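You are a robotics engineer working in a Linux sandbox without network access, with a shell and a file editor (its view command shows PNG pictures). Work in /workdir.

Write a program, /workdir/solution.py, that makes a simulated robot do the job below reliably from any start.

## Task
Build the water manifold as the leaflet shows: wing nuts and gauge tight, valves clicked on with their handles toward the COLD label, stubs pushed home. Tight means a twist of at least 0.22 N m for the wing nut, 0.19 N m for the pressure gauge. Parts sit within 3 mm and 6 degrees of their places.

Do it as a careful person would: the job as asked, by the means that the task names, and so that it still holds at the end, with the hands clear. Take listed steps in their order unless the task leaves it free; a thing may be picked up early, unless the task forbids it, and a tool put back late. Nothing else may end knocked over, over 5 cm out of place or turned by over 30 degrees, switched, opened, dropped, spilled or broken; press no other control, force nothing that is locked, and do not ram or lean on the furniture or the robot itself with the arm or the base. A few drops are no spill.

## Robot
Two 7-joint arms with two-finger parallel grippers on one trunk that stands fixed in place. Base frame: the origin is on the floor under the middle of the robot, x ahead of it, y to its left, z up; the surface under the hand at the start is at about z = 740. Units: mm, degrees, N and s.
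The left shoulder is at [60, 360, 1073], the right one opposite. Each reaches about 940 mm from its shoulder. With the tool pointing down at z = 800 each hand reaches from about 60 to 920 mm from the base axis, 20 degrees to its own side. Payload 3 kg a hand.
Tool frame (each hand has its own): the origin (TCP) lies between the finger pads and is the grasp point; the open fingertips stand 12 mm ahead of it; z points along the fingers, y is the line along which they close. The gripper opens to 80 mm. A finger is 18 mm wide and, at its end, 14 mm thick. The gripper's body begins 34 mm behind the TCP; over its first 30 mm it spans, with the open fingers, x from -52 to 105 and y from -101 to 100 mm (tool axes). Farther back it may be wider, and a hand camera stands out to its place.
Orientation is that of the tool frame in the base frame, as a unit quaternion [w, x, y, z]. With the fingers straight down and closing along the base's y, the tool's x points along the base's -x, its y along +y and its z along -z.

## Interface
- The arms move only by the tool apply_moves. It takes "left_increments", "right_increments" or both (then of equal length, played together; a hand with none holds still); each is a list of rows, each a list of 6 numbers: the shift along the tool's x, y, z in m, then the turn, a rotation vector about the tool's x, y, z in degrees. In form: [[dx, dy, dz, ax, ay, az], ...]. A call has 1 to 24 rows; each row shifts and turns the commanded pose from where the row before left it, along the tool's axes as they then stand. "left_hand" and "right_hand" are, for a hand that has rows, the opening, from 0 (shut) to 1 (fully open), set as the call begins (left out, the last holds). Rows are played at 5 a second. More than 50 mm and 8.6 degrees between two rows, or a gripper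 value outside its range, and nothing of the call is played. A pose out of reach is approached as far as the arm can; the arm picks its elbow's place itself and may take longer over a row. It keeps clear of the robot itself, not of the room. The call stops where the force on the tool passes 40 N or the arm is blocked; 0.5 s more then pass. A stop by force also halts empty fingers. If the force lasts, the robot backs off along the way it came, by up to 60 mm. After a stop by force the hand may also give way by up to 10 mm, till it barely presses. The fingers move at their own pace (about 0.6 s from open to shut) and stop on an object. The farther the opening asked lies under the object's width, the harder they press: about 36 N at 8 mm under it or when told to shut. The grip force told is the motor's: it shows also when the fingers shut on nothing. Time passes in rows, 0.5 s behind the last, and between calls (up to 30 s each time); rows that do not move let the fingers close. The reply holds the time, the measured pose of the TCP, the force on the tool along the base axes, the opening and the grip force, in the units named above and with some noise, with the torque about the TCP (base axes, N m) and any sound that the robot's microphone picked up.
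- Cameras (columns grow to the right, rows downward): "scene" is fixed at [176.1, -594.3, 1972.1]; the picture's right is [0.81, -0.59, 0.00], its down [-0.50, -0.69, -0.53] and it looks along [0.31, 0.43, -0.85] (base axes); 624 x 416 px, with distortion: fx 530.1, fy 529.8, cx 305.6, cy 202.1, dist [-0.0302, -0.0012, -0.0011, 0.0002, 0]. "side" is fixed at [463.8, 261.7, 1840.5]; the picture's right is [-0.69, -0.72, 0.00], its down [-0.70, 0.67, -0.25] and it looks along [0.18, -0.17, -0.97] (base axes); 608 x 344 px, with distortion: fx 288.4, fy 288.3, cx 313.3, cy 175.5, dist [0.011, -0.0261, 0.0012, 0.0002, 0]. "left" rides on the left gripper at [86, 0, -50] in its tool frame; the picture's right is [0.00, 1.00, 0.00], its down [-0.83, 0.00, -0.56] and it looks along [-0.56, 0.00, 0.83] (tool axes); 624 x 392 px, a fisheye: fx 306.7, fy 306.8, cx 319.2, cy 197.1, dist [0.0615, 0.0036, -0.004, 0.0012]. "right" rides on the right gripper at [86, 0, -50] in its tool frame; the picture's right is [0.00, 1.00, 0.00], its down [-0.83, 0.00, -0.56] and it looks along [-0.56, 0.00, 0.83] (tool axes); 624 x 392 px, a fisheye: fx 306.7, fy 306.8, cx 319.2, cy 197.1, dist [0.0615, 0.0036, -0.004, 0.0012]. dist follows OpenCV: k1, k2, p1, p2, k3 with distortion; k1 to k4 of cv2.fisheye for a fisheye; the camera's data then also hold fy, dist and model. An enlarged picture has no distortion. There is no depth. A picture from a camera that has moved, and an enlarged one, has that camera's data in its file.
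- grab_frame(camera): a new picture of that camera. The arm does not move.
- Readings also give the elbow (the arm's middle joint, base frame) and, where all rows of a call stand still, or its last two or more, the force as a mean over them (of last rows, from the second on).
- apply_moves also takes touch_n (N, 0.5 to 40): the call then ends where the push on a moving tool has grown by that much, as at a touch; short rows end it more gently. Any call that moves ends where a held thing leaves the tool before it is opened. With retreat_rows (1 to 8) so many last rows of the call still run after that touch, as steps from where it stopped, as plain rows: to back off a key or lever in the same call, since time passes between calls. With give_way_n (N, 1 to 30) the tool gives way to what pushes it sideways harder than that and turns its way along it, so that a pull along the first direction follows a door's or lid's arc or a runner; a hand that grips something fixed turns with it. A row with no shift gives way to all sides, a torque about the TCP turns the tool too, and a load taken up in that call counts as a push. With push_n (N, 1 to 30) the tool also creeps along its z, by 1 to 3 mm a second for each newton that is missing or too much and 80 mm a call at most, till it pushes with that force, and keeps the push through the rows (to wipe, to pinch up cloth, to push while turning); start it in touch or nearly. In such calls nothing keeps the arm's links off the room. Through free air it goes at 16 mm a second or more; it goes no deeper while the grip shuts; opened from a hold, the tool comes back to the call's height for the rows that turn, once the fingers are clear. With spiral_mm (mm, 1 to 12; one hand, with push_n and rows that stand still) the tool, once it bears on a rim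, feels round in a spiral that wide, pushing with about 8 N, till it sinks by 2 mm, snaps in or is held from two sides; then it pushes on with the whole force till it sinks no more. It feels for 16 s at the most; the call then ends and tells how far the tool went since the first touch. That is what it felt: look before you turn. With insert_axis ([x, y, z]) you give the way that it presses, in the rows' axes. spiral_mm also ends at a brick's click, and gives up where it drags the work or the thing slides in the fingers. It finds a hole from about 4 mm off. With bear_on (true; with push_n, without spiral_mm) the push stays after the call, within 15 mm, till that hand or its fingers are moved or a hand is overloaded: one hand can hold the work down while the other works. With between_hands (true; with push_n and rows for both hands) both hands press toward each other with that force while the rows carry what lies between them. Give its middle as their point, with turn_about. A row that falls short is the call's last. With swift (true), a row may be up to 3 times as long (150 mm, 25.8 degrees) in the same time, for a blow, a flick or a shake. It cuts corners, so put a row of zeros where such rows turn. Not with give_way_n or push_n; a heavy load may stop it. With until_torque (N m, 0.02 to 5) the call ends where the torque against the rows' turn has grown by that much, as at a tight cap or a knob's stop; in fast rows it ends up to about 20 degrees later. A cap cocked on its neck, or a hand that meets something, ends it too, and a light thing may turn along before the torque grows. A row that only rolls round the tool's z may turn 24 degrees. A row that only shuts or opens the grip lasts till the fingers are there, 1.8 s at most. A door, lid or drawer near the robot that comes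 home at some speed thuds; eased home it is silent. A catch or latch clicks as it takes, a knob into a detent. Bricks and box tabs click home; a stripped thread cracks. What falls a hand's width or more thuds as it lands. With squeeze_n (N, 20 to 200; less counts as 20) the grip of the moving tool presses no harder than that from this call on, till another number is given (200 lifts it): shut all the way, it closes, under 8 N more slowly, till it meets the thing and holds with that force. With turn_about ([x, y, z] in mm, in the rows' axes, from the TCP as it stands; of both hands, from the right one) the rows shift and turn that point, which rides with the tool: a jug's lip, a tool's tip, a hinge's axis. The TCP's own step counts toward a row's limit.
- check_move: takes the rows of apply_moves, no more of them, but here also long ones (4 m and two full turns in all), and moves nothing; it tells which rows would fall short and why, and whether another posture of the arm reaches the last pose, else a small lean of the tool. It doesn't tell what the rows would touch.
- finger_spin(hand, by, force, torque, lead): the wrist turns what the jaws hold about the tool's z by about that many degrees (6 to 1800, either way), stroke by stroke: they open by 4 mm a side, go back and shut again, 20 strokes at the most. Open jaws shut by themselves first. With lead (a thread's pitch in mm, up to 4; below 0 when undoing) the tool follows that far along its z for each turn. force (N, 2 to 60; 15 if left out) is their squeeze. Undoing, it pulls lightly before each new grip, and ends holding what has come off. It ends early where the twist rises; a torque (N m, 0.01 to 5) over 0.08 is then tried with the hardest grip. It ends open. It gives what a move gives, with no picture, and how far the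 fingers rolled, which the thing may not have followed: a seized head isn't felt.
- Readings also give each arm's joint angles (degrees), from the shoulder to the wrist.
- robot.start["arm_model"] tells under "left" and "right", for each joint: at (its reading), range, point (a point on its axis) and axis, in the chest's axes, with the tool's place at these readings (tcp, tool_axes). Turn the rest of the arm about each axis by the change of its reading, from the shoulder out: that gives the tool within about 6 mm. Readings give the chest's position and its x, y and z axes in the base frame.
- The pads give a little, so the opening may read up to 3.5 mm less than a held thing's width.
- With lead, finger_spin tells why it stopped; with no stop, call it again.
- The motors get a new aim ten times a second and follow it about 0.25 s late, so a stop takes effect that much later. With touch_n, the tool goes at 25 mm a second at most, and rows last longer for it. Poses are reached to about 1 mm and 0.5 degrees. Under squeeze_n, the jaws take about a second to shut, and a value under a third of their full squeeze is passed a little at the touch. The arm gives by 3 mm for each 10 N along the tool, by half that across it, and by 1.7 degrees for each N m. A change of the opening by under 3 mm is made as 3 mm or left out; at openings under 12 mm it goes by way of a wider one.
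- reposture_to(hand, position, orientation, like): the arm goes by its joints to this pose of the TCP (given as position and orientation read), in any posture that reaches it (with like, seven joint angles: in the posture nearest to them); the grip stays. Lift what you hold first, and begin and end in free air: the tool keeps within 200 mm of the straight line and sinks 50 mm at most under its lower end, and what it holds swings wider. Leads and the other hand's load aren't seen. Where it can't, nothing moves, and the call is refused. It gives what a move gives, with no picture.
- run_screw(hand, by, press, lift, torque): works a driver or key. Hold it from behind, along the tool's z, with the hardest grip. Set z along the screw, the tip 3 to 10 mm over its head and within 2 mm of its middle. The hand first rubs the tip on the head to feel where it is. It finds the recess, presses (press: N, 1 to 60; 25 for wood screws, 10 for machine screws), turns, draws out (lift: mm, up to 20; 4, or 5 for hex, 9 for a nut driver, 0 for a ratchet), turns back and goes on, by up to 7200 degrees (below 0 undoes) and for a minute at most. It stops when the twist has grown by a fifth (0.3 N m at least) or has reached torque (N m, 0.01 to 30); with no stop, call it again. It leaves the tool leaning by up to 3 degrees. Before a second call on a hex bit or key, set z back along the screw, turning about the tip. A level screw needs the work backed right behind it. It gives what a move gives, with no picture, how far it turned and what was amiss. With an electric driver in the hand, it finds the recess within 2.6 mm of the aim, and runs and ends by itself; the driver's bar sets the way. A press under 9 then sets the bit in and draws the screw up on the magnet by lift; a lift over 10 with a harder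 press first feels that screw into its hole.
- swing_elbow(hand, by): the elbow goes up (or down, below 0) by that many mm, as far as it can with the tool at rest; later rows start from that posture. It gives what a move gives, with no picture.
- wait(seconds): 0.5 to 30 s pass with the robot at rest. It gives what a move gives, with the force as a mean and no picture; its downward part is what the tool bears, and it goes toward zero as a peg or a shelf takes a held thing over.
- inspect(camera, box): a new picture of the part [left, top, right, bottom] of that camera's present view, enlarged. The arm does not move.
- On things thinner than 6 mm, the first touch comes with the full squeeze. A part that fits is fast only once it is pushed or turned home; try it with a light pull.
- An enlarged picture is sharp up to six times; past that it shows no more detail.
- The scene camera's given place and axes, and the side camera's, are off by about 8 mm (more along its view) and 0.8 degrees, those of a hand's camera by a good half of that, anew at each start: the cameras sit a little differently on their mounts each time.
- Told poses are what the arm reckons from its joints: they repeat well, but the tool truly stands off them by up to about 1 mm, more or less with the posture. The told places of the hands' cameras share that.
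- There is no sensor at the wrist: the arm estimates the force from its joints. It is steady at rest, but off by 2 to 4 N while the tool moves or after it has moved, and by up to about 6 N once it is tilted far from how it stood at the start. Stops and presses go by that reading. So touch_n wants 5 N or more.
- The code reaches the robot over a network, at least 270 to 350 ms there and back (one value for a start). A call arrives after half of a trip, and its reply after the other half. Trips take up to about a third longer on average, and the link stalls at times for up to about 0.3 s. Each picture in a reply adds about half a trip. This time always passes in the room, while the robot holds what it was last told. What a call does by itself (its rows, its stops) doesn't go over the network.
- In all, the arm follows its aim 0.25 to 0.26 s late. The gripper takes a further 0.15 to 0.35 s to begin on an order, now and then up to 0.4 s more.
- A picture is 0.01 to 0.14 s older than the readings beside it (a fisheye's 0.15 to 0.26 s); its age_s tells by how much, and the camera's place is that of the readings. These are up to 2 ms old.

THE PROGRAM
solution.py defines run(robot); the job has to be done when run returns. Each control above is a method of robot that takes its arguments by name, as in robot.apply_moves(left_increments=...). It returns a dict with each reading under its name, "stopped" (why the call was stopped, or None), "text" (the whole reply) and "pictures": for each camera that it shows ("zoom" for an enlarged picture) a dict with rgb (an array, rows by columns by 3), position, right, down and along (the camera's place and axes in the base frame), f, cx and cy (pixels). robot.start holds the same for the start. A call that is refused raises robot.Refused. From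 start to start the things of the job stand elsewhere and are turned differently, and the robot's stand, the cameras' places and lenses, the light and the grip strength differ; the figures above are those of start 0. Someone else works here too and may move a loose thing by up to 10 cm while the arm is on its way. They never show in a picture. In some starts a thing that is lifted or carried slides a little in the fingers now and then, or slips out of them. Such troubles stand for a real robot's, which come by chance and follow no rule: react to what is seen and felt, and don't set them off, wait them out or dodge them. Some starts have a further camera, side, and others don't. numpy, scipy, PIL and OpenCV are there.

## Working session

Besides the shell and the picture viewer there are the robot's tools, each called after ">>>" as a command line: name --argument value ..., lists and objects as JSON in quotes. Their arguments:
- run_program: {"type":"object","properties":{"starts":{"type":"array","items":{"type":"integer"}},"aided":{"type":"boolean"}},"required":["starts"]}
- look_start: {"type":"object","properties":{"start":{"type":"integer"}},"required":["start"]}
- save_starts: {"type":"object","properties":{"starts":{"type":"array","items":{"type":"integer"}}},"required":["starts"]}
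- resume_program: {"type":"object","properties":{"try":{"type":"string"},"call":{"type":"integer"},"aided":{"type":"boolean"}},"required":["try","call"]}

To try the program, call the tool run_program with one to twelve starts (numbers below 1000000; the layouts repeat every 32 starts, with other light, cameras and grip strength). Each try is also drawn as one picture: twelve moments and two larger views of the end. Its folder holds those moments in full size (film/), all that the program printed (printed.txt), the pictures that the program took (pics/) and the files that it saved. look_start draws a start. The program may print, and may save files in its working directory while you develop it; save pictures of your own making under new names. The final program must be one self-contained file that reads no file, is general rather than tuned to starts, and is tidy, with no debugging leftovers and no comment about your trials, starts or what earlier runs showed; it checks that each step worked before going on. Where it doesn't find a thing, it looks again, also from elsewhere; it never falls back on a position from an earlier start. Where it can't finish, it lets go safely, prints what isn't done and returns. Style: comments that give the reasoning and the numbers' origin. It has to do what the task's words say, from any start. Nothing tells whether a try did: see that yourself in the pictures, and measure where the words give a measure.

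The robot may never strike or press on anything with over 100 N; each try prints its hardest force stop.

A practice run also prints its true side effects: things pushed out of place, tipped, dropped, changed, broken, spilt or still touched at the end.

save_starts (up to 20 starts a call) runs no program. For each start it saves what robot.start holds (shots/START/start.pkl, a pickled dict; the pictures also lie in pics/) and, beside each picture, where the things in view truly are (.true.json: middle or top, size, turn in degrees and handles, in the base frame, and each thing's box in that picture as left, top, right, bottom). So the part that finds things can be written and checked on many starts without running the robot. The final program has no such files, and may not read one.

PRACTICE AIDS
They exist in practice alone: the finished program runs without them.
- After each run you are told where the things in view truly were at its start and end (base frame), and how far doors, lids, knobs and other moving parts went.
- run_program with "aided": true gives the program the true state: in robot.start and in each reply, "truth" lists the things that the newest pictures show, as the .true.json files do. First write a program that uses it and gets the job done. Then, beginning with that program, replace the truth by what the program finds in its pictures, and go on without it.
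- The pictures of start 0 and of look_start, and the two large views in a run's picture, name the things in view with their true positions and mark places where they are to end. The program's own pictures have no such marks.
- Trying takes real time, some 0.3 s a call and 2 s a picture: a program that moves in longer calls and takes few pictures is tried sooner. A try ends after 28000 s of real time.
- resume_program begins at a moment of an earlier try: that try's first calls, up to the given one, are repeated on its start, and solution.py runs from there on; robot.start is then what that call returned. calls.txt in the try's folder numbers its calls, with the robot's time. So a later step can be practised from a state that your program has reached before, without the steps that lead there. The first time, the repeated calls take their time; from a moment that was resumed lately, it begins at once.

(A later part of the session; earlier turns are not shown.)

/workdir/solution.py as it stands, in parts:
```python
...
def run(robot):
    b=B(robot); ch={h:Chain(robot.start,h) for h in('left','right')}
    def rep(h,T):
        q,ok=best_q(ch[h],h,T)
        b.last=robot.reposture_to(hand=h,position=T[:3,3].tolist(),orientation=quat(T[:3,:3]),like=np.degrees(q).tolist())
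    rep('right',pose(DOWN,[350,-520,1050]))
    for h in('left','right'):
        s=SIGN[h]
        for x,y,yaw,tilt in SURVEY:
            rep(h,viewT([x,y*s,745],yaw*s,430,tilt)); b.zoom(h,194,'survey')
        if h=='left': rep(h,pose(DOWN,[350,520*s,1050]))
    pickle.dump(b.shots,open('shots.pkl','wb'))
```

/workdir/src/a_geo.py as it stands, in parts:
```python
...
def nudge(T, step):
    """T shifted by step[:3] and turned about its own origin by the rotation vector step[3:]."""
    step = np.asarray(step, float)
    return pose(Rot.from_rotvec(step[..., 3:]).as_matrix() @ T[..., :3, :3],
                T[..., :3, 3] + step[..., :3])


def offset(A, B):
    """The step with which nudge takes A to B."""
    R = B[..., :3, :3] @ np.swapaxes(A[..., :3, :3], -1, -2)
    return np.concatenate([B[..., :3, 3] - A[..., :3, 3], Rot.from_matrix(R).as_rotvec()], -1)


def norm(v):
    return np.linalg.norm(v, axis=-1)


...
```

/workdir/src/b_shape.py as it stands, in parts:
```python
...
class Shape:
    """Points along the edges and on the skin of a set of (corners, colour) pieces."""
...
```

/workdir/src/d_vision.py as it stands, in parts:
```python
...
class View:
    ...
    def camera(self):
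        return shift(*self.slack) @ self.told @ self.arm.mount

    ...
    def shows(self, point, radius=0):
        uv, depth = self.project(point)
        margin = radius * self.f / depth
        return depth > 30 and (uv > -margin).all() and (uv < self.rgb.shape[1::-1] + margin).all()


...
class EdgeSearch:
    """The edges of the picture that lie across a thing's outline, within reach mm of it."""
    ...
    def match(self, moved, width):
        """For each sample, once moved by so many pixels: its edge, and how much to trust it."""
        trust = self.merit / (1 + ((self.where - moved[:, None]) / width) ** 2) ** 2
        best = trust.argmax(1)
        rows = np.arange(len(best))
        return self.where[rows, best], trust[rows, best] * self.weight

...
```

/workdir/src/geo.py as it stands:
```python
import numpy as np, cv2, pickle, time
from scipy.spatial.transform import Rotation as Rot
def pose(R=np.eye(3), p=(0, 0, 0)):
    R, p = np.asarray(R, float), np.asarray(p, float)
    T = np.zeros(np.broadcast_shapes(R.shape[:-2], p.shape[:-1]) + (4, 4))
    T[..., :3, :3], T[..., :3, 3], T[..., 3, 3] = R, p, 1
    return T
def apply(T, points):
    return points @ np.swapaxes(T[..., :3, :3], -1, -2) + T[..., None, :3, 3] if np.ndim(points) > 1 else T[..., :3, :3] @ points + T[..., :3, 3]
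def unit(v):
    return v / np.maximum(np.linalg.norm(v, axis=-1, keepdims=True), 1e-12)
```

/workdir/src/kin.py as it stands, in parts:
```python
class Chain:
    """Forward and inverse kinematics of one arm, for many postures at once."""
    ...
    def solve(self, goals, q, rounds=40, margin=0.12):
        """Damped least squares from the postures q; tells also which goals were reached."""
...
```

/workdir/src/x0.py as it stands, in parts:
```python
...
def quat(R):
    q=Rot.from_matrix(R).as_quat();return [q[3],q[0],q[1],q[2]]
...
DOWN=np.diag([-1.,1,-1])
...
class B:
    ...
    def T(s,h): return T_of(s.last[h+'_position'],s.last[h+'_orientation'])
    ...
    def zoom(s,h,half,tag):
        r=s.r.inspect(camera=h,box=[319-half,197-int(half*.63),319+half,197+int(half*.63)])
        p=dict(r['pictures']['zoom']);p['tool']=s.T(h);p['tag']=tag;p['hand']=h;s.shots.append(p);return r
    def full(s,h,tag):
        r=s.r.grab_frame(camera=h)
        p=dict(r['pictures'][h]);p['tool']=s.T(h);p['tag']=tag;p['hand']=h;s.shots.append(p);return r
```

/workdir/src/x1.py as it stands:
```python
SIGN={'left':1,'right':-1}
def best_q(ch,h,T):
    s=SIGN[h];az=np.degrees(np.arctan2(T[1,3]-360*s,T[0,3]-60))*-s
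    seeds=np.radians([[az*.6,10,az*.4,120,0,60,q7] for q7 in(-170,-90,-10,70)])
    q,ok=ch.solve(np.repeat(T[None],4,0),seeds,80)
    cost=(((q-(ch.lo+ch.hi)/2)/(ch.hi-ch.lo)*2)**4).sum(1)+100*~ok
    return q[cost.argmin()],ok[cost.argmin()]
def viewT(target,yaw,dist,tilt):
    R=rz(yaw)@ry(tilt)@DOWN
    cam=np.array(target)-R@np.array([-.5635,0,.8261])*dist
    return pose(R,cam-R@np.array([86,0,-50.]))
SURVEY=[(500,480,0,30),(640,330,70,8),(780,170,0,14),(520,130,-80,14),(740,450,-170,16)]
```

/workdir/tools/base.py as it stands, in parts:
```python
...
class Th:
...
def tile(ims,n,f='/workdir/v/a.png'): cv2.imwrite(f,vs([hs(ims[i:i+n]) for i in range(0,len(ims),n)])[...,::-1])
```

View /workdir/v/a.png

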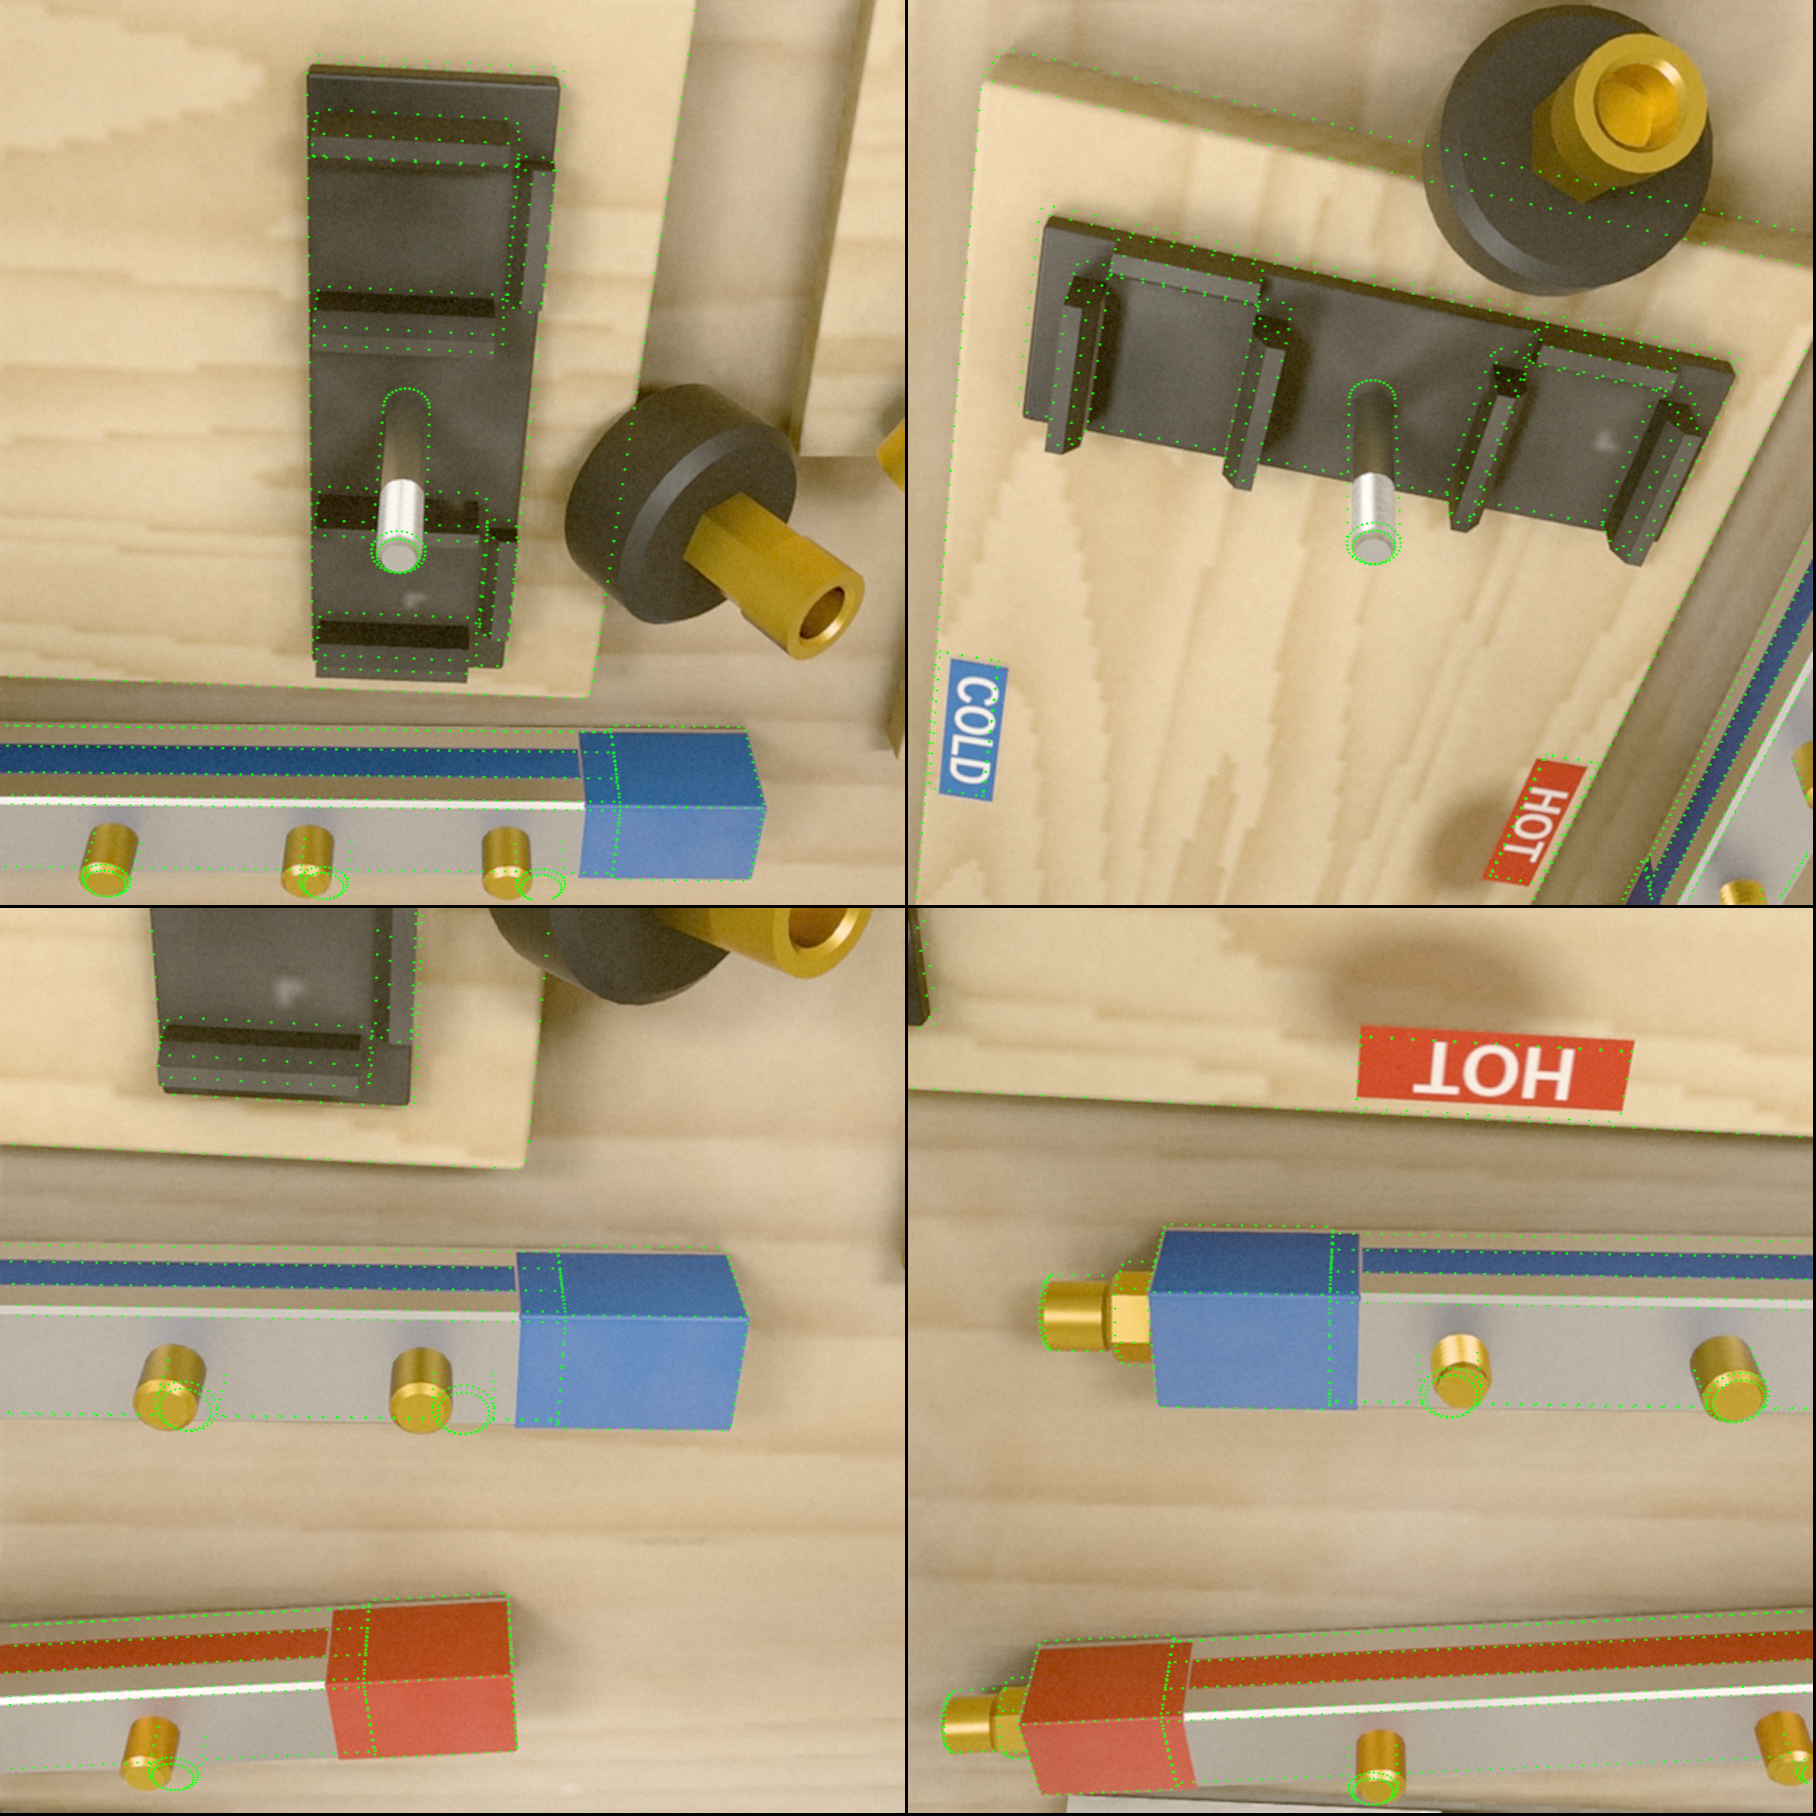

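```bash
cd /workdir; cat src/x0.py src/geo.py src/kin.py src/x1.py > solution.py; cat >> solution.py <<'E'
def run(robot):
    b=B(robot); ch={h:Chain(robot.start,h) for h in('left','right')}
    def rep(h,T):
        q,ok=best_q(ch[h],h,T)
        b.last=robot.reposture_to(hand=h,position=T[:3,3].tolist(),orientation=quat(T[:3,:3]),like=np.degrees(q).tolist())
    def v(h,t,yaw,tilt,dist,half,tag):
        rep(h,viewT(t,yaw,dist,tilt)); b.zoom(h,half,tag)
    rep('right',pose(DOWN,[350,-520,1050]))
    for yaw,tilt in[(0,30),(0,-25),(70,-10),(-150,0)]: v('left',[803,380,768],yaw,tilt,260,56,'gauge')
    for yaw,tilt in[(0,30),(0,-20),(-80,-10)]: v('left',[670,190,775],yaw,tilt,270,95,'cradle')
    for yaw,tilt in[(0,30),(0,-15)]: v('left',[543,150,765],yaw,tilt,270,95,'man')
    rep('left',pose(DOWN,[350,520,1050]))
    for yaw,tilt in[(0,30),(0,-20),(80,-15),(-80,0)]: v('right',[678,-58,775],yaw,tilt,270,95,'cradle')
    for yaw,tilt in[(0,30),(0,-15)]: v('right',[543,-30,765],yaw,tilt,270,95,'man')
    for yaw,tilt in[(0,30),(-15,-25),(70,-20),(150,0)]: v('right',[710,-346,750],yaw,tilt,270,80,'strap')
    for yaw,tilt in[(0,30),(20,-20)]: v('right',[837,-261,790],yaw,tilt,330,125,'stub')
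    pickle.dump(b.shots,open('shots.pkl','wb'))
E
cat > tools/fitshape.py <<'E'
exec(open('/workdir/tools/base.py').read())
import inspect as _i
class PShape:
    def __init__(s,build,params,free,spacing): s.build=build;s.p=dict(params);s.free=free;s.spacing=spacing;s.make()
    def make(s):
        pieces=s.build(**s.p);s.shape=Shape(pieces,s.spacing);C=s.shape.corners;P=[];I=[];base=0
        for hull in s.shape.hulls:
            N=hull.equations[:,:3]
            for i,nb in enumerate(hull.neighbors):
                for k,j in enumerate(nb):
                    if j>i and N[i]@N[j]<.9999:
                        ia,ib=np.delete(hull.simplices[i],k)+base;n=int(np.ceil(norm(C[ib]-C[ia])/s.spacing))
                        for t in(np.arange(n)+.5)/n: P.append(C[ia]+t*(C[ib]-C[ia]));I.append((ia,ib,t))
            base+=len(hull.points)
        s.tree=cKDTree(P);I=np.array(I);D=[]
        for k in s.free:
            d=(np.vstack([c for c,_ in s.build(**{**s.p,k:s.p[k]+.01})])-C)/.01
            D.append(d[I[:,0].astype(int)]*(1-I[:,2:])+d[I[:,1].astype(int)]*I[:,2:])
        s.D=np.array(D).reshape(len(s.free),len(I),3)
def defaults(f): return {k:v.default for k,v in _i.signature(f).parameters.items() if v.default is not _i._empty}
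def fitp(groups,reaches,params,sig=1.5,calibrate=True):
    """groups: list of (things, views); things have .ps; params: shared dict name->value by (family,name)"""
    things=[t for g in groups for t in g[0]];views=[v for g in groups for v in g[1]];arms=list(dict.fromkeys(v.arm for v in views))
    keys=list(dict.fromkeys((t.ps.family,k) for t in things for k in t.ps.free))
    first=[t.T for t in things];sl=6*len(things);mo=sl+3*len(views);pa=mo+6*len(arms)
    prior=np.concatenate([t.give for t in things]+[np.full(3*len(views),.5)]+[[5,5,5,.01,.01,.01]]*len(arms)+[np.full(len(keys),sig)])**-2.
    for reach in reaches:
        SS=[]
        for ths,vs_ in groups:
            for t in ths:
                for v in vs_:
                    if not v.shows(t.middle,t.shape.radius): continue
                    s=EdgeSearch(t,v,ths,reach)
                    if not s.count: continue
                    idx=[6*things.index(t)+np.arange(6),sl+3*views.index(v)+np.arange(3),mo+6*arms.index(v.arm)+np.arange(6),np.array([pa+keys.index((t.ps.family,k)) for k in t.ps.free],int)]
                    m=t.ps.tree.query(apply(inv(t.T),s.points))[1]
                    J=[s.rate,np.cross(s.points-t.T[:3,3],s.rate),-s.rate,-s.rate@v.told[:3,:3],-np.cross(s.points-v.camera[:3,3],s.rate)@v.told[:3,:3],np.einsum('knd,nd->nk',t.ps.D[:,m],s.rate@t.T[:3,:3])]
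                    SS.append((s,np.concatenate(idx),np.hstack(J)))
        drift=np.concatenate([offset(T,t.T) for T,t in zip(first,things)]+[v.slack for v in views]+[offset(np.eye(4),a.mount) for a in arms]+[np.zeros(len(keys))])
        step=np.zeros(len(prior))
        for nar in(.8,.8,.55,.55,.35,.35):
            H,g=np.diag(prior),-prior*drift
            for s,idx,J in SS:
                w=max(nar*reach*s.scale,1.3);tg,tr=s.match(J@step[idx],w);W=J.T*tr/max(1.5,w/2)**2
                H[np.ix_(idx,idx)]+=W@J;g[idx]+=W@tg
            step=np.linalg.solve(H,g)
        for i,t in enumerate(things): t.T=nudge(t.T,step[6*i:6*i+6])
        for j,v in enumerate(views): v.slack=v.slack+step[sl+3*j:sl+3*j+3]
        for k,a in enumerate(arms): a.mount=nudge(a.mount,step[mo+6*k:mo+6*k+6])
        for ps in {id(t.ps):t.ps for t in things}.values():
            for k in ps.free: ps.p[k]+=step[pa+keys.index((ps.family,k))]
            ps.make()
        for t in things: t.shape=t.ps.shape
    sd=np.sqrt(np.diag(np.linalg.inv(H)))[pa:]
    for ps in {id(t.ps):t.ps for t in things}.values(): print(ps.family,', '.join('%s=%.2f%s'%(k,ps.p[k],'?' if sd[keys.index((ps.family,k))]>.25 else '') for k in ps.free))
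def PS(family,build,spacing,fixed=(),**over):
    p={**defaults(build),**over};s=PShape(build,p,[k for k in p if k not in fixed],spacing);s.family=family;return s
def PT(ps,T,give):
    t=Th(ps.shape,T,give);t.ps=ps;return t
E
```

```text
(no output)
```

>>> run_program --starts '[0]'

```text
start 0: the program crashed; ended at 2 s after 2 calls; force stops 0; side effects: none; picture: runs/008_start0/film.png
truly, at the start (base frame, mm): manifold backboard middle [674.0, 66.0, 775.0], turned -88.0 degrees; cold manifold middle [543.0, 60.0, 761.0], turned -89.0 degrees; pipe stub middle [791.0, -182.0, 793.0], turned -60.0 degrees; pipe stub middle [837.0, -261.0, 793.0], turned -60.0 degrees; pipe stub middle [860.0, -301.0, 793.0], turned -60.0 degrees; hot manifold middle [826.0, 18.0, 761.0], turned -90.0 degrees; pipe stub middle [814.0, -222.0, 793.0], turned -60.0 degrees; pipe stub middle [883.0, -341.0, 793.0], turned -60.0 degrees; clamp strap middle [710.0, -346.0, 748.0], turned -15.0 degrees; clamp strap middle [621.0, -190.0, 748.0], turned 159.0 degrees; shutoff valve middle [516.0, 479.0, 756.0], turned 155.0 degrees; shutoff valve middle [595.0, 335.0, 760.0], turned -38.0 degrees; shutoff valve middle [587.0, 397.0, 761.0], turned -108.0 degrees; shutoff valve middle [819.0, 250.0, 751.0], turned -90.0 degrees; shutoff valve middle [516.0, 390.0, 751.0], turned 115.0 degrees; wing nut middle [516.0, -286.0, 749.0], turned -37.0 degrees
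truly, at the end (base frame, mm): manifold backboard middle [674.0, 66.0, 775.0], turned -88.0 degrees; cold manifold middle [543.0, 60.0, 761.0], turned -89.0 degrees; pipe stub middle [791.0, -182.0, 793.0], turned -60.0 degrees; pipe stub middle [837.0, -261.0, 793.0], turned -60.0 degrees; pipe stub middle [860.0, -301.0, 793.0], turned -60.0 degrees; hot manifold middle [826.0, 18.0, 761.0], turned -90.0 degrees; pipe stub middle [814.0, -222.0, 793.0], turned -60.0 degrees; pipe stub middle [883.0, -341.0, 793.0], turned -60.0 degrees; clamp strap middle [710.0, -346.0, 748.0], turned -15.0 degrees; clamp strap middle [621.0, -190.0, 748.0], turned 159.0 degrees; shutoff valve middle [516.0, 479.0, 756.0], turned 155.0 degrees; shutoff valve middle [595.0, 335.0, 760.0], turned -38.0 degrees; shutoff valve middle [587.0, 397.0, 761.0], turned -108.0 degrees; shutoff valve middle [819.0, 250.0, 751.0], turned -90.0 degrees; shutoff valve middle [516.0, 390.0, 751.0], turned 115.0 degrees; wing nut middle [516.0, -286.0, 749.0], turned -37.0 degrees
Traceback (most recent call last):
  File "solution.py", line 112, in run
    for yaw,tilt in[(0,30),(0,-25),(70,-10),(-150,0)]: v('left',[803,380,768],yaw,tilt,260,56,'gauge')
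                                                       ~^^^^^^^^^^^^^^^^^^^^^^^^^^^^^^^^^^^^^^^^^^^^^^
  File "solution.py", line 110, in v
    rep(h,viewT(t,yaw,dist,tilt)); b.zoom(h,half,tag)
    ~~~^^^^^^^^^^^^^^^^^^^^^^^^^^
  File "solution.py", line 108, in rep
    b.last=robot.reposture_to(hand=h,position=T[:3,3].tolist(),orientation=quat(T[:3,:3]),like=np.degrees(q).tolist())
           ~~~~~~~~~~~~~~~~~~^^^^^^^^^^^^^^^^^^^^^^^^^^^^^^^^^^^^^^^^^^^^^^^^^^^^^^^^^^^^^^^^^^^^^^^^^^^^^^^^^^^^^^^^^
Refused: it found no way there; nothing moved
```

```bash
cd /workdir; cat > /tmp/t.py <<'E'
exec(open('tools/base.py').read())
S=pickle.load(open(sorted(glob.glob('runs/*_start0/shots.pkl'))[-1],'rb'));print(len(S))
g=lambda im:(255*(im/255.)**.6).astype(np.uint8)
tile([g(S[i]['rgb']) for i in (0,1,11,16,17,20)],3)
E
python3 /tmp/t.py
```

```text
10Traceback (most recent call last):
  File "/tmp/t.py", line 4, in <module>
    tile([g(S[i]['rgb']) for i in (0,1,11,16,17,20)],3)
            ~^^^
IndexError: list index out of range
```

View /workdir/v/a.png

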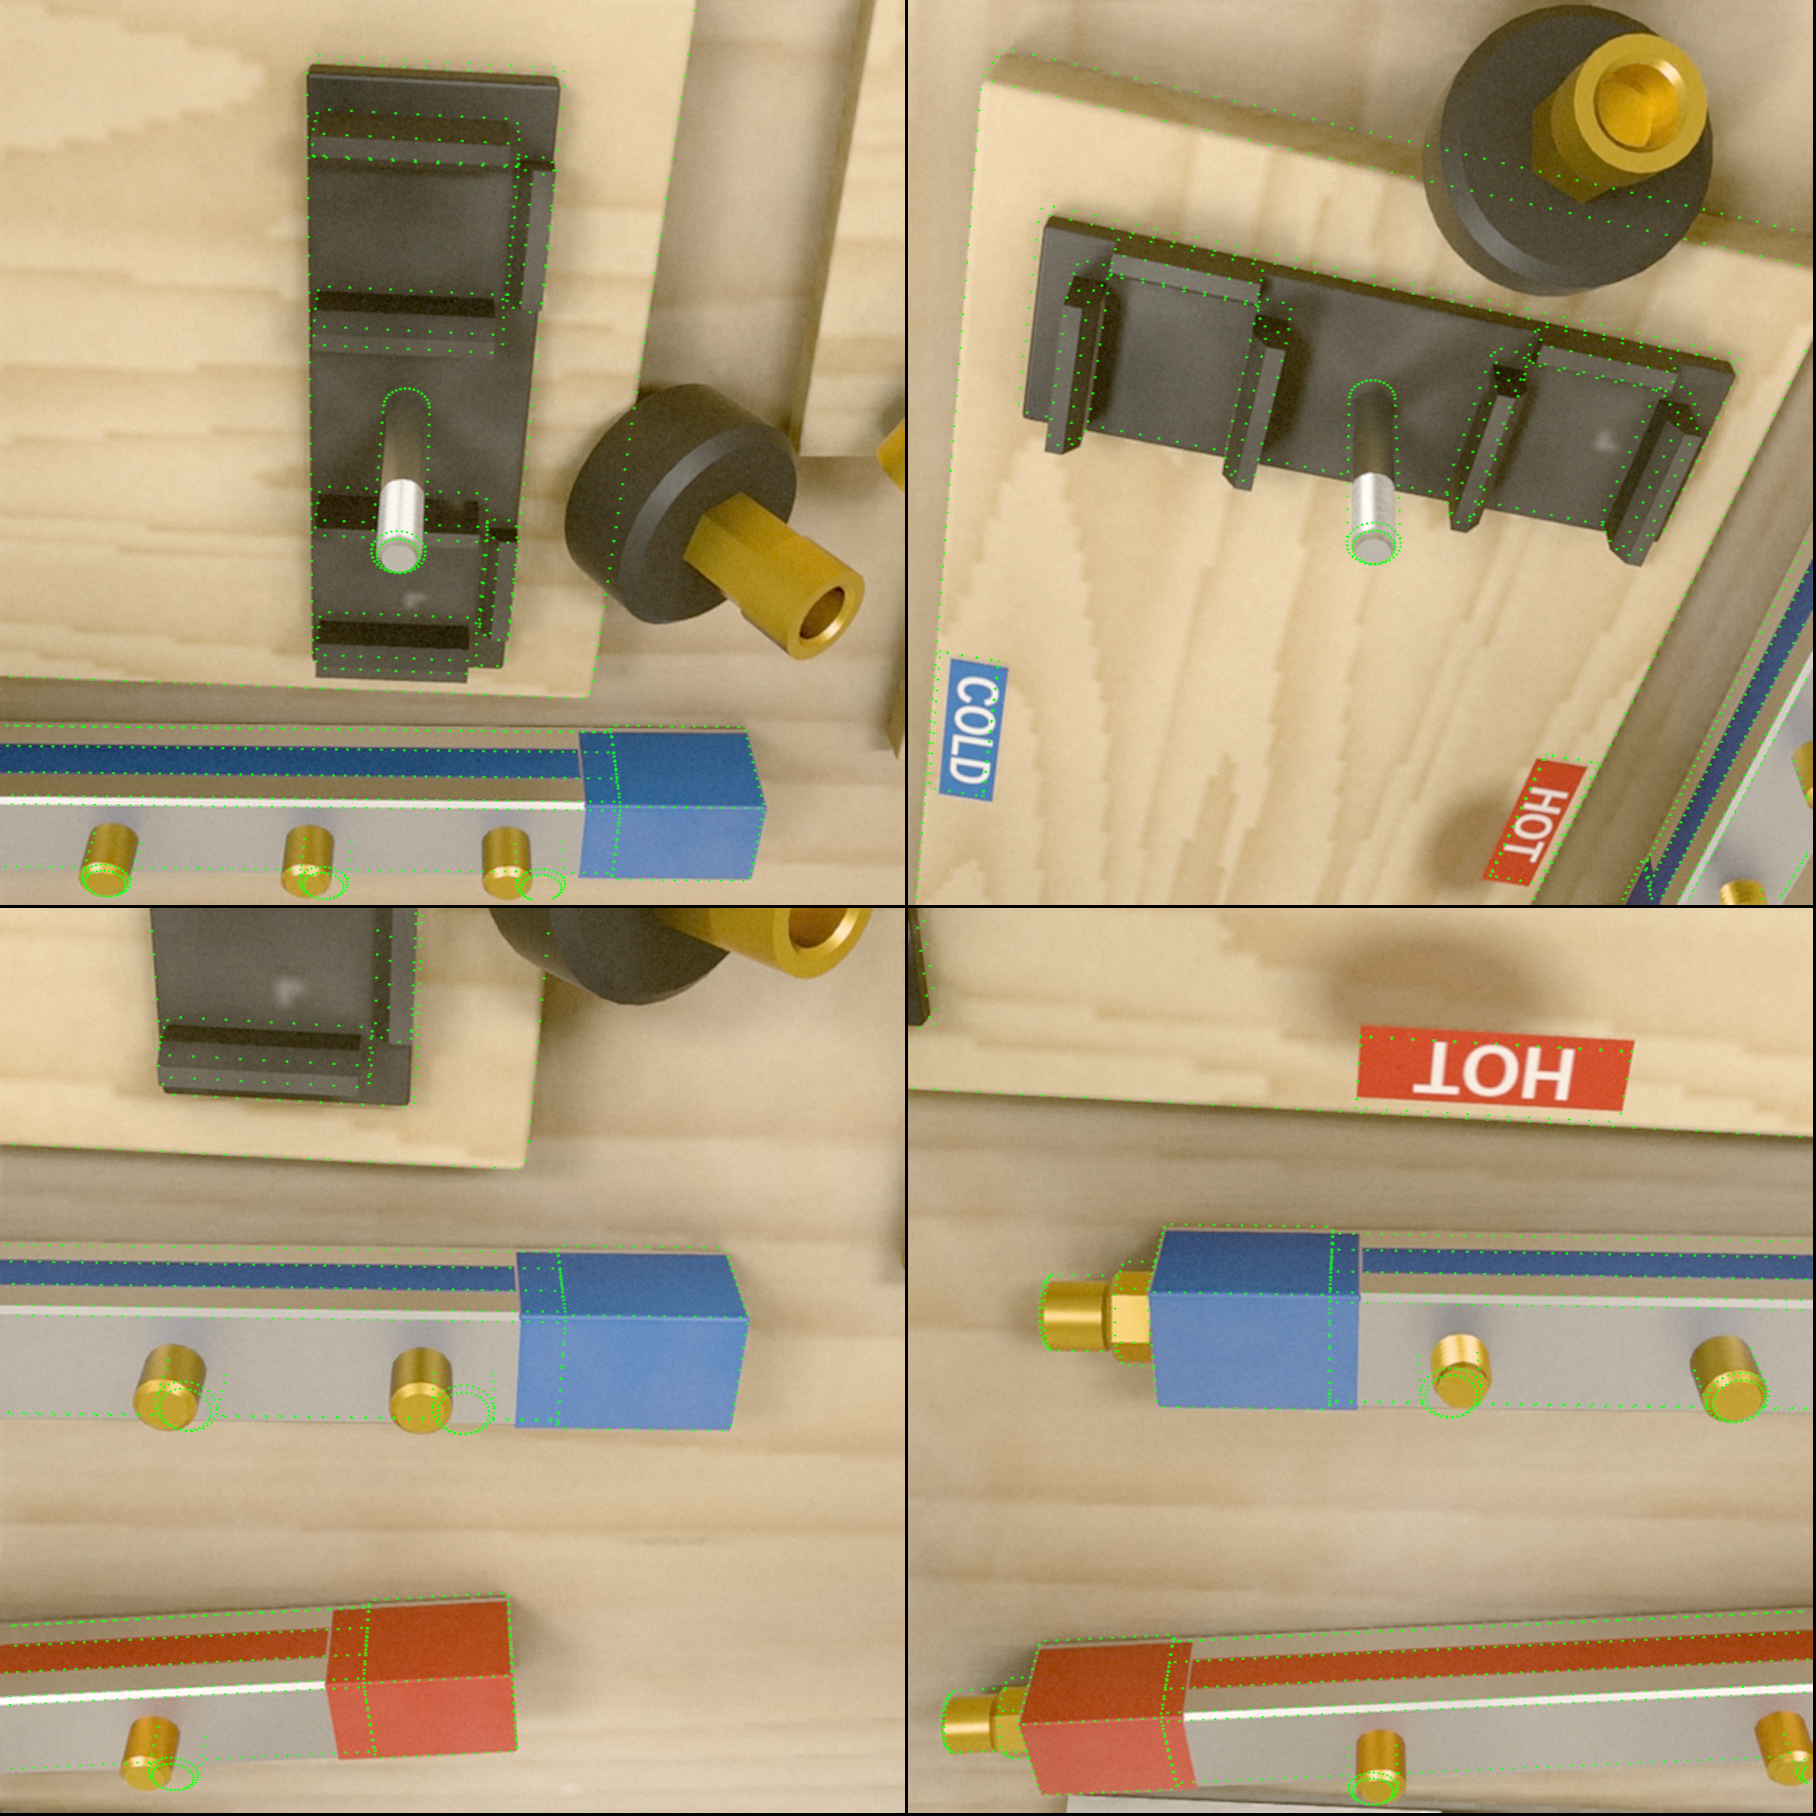

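```bash
cd /workdir && ls && ls src tools runs && cat src/a_geo.py src/b_shape.py
```

```text
pics
runs
shots
solution.py
src
start0
tools
v
runs:
002_start1
004_start2
005_start2
006_start2
007_start0
007_start1
007_start10
007_start11
007_start2
007_start3
007_start4
007_start5
007_start6
007_start7
007_start8
007_start9
008_start0

src:
a_geo.py
b_shape.py
c_parts.py
d_vision.py
geo.py
kin.py
x0.py
x1.py

tools:
base.py
cal.py
fitshape.py
list.py
mont.py
ortho.py
surv.py
tile.py
import itertools

import cv2
import numpy as np
from scipy.spatial import ConvexHull, cKDTree
from scipy.spatial.transform import Rotation as Rot


# ---------------------------------------------------------------------------------------------
# Poses: 4 x 4 matrices in mm, singly or in stacks
# ---------------------------------------------------------------------------------------------

def pose(R=np.eye(3), p=(0, 0, 0)):
    R, p = np.asarray(R, float), np.asarray(p, float)
    T = np.zeros(np.broadcast_shapes(R.shape[:-2], p.shape[:-1]) + (4, 4))
    T[..., :3, :3], T[..., :3, 3], T[..., 3, 3] = R, p, 1
    return T


def shift(x=0, y=0, z=0):
    return pose(p=np.stack(np.broadcast_arrays(x, y, z), -1))


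def turn(axis, degrees):
    vector = np.multiply.outer(np.radians(degrees), np.eye(3)['xyz'.index(axis)])
    return pose(Rot.from_rotvec(vector).as_matrix())


def inv(T):
    R = np.swapaxes(T[..., :3, :3], -1, -2)
    return pose(R, -(R @ T[..., :3, 3:])[..., 0])


def apply(T, points):
    points = np.asarray(points, float)
    if points.ndim == 1:
        return T[..., :3, :3] @ points + T[..., :3, 3]
    return points @ np.swapaxes(T[..., :3, :3], -1, -2) + T[..., None, :3, 3]


def nudge(T, step):
    """T shifted by step[:3] and turned about its own origin by the rotation vector step[3:]."""
    step = np.asarray(step, float)
    return pose(Rot.from_rotvec(step[..., 3:]).as_matrix() @ T[..., :3, :3],
                T[..., :3, 3] + step[..., :3])


def offset(A, B):
    """The step with which nudge takes A to B."""
    R = B[..., :3, :3] @ np.swapaxes(A[..., :3, :3], -1, -2)
    return np.concatenate([B[..., :3, 3] - A[..., :3, 3], Rot.from_matrix(R).as_rotvec()], -1)


def norm(v):
    return np.linalg.norm(v, axis=-1)


def unit(v):
    return v / np.maximum(norm(v), 1e-12)[..., None]


def angle(a, b):
    return np.degrees(np.arccos(np.clip((unit(a) * unit(b)).sum(-1), -1, 1)))


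def heading(v):
    return np.degrees(np.arctan2(v[..., 1], v[..., 0]))


def ramp(value, low, high):
    return np.clip((value - low) / (high - low), 0, 1)


UP = np.array([0., 0, 1])
DOWN = turn('y', 180)       # the tool pointing down, its camera toward the robot


# ---------------------------------------------------------------------------------------------
# Shapes: every thing is a set of convex pieces, each in one colour
# ---------------------------------------------------------------------------------------------

WOOD, BRASS, RED, BLUE, BLACK, GREY, SEAM, UNSURE = range(8)


def box(x, y, z):
    """Corners of a box; a single number stands for a half width."""
    return np.array(list(itertools.product(*[(-s, s) if np.isscalar(s) else s for s in (x, y, z)])),
                    float)


def lathe(*profile, sides=32):
    """Corners of a round or many-sided piece about z, from (radius, height) pairs."""
    a = np.arange(sides) * 2 * np.pi / sides
    return np.vstack([np.c_[r * np.cos(a), r * np.sin(a), np.full(sides, z)] for r, z in profile])


def prism(axis, span, *outline):
    """Corners of an outline drawn out along one axis."""
    return np.vstack([np.insert(np.array(outline, float), 'xyz'.index(axis), s, 1) for s in span])


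class Shape:
    """Points along the edges and on the skin of a set of (corners, colour) pieces."""

    def __init__(self, pieces, spacing):
        self.hulls = [ConvexHull(corners) for corners, _ in pieces]
        planes = [np.unique(hull.equations.round(6), axis=0) for hull in self.hulls]
        self.first = np.cumsum([0] + [len(p) for p in planes[:-1]])
        self.planes = np.vstack(planes)
        self.corners = np.vstack([corners for corners, _ in pieces])
        self.middle = (self.corners.min(0) + self.corners.max(0)) / 2
        self.radius = norm(self.corners - self.middle).max()
        self.spacing = spacing
        edges, skin = [], []
        for hull, (_, colour) in zip(self.hulls, pieces):
            edges += self._edges(hull, colour)
            skin += self._skin(hull, colour)
        edges, skin = np.vstack(edges), np.vstack(skin)
        edges = edges[self.distance(edges[:, :3]) > -0.15]
        skin = skin[self.distance(skin[:, :3] + 0.05 * skin[:, 3:6]) > 0]
        self.edge, self.tangent, self.side_a, self.side_b, rest = np.split(edges, [3, 6, 9, 12], 1)
        self.length, self.edge_colour = rest[:, 0], rest[:, 1].astype(int)
        self.sharp = angle(self.side_a, self.side_b) > 25
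        skin = skin[np.random.default_rng(0).permutation(len(skin))]
        self.skin, self.normal, self.colour = skin[:, :3], skin[:, 3:6], skin[:, 6].astype(int)

    def _edges(self, hull, colour):
        rows, normals = [], hull.equations[:, :3]
        for i, neighbours in enumerate(hull.neighbors):
            for k, j in enumerate(neighbours):
                if j > i and normals[i] @ normals[j] < 0.9999:
                    a, b = hull.points[np.delete(hull.simplices[i], k)]
                    n = int(np.ceil(norm(b - a) / self.spacing))
                    rest = np.r_[unit(b - a), normals[i], normals[j], norm(b - a) / n, colour]
                    along = (np.arange(n)[:, None] + 0.5) / n
                    rows.append(np.c_[a + along * (b - a), np.tile(rest, (n, 1))])
        return rows

    def _skin(self, hull, colour):
        rng = np.random.default_rng(0)
        a, b, c = hull.points[hull.simplices].transpose(1, 0, 2)
        area = np.cumsum(norm(np.cross(b - a, c - a))) / 2
        marks = np.arange(0.5, max(1, area[-1] / self.spacing ** 2)) * self.spacing ** 2
        face = np.minimum(np.searchsorted(area, marks), len(area) - 1)
        w = rng.dirichlet([1, 1, 1], len(face))
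        points = w[:, :1] * a[face] + w[:, 1:2] * b[face] + w[:, 2:] * c[face]
        return [np.c_[points, hull.equations[face, :3], np.full(len(face), colour)]]

    def distance(self, points):
        """Roughly how far points lie outside the shape; below 0 inside."""
        heights = points @ self.planes[:, :3].T + self.planes[:, 3]
        return np.maximum.reduceat(heights, self.first, 1).min(1)

    def hides(self, points, eye, swell=-0.2):
        """Which lines from the points to the eye pass through a piece."""
        heights = points @ self.planes[:, :3].T + self.planes[:, 3] - swell
        rates = (eye - points) @ self.planes[:, :3].T
        crossing = -heights / np.where(np.abs(rates) < 1e-9, 1e-9, rates)
        enter = np.maximum.reduceat(np.where(rates < 0, crossing, 0), self.first, 1)
        leave = np.minimum.reduceat(np.where(rates >= 0, crossing, 1), self.first, 1)
        return (np.maximum(enter, 0) < np.minimum(leave, 1)).any(1)

    def outline(self, eye):
        """The edge points that an eye sees, and which of them lie on a piece's rim."""
        a = ((eye - self.edge) * self.side_a).sum(1) > 0
        b = ((eye - self.edge) * self.side_b).sum(1) > 0
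        seen = np.flatnonzero((a != b) | (a & b & self.sharp))
        seen = seen[~self.hides(self.edge[seen], eye)]
        return seen, (a != b)[seen]
```

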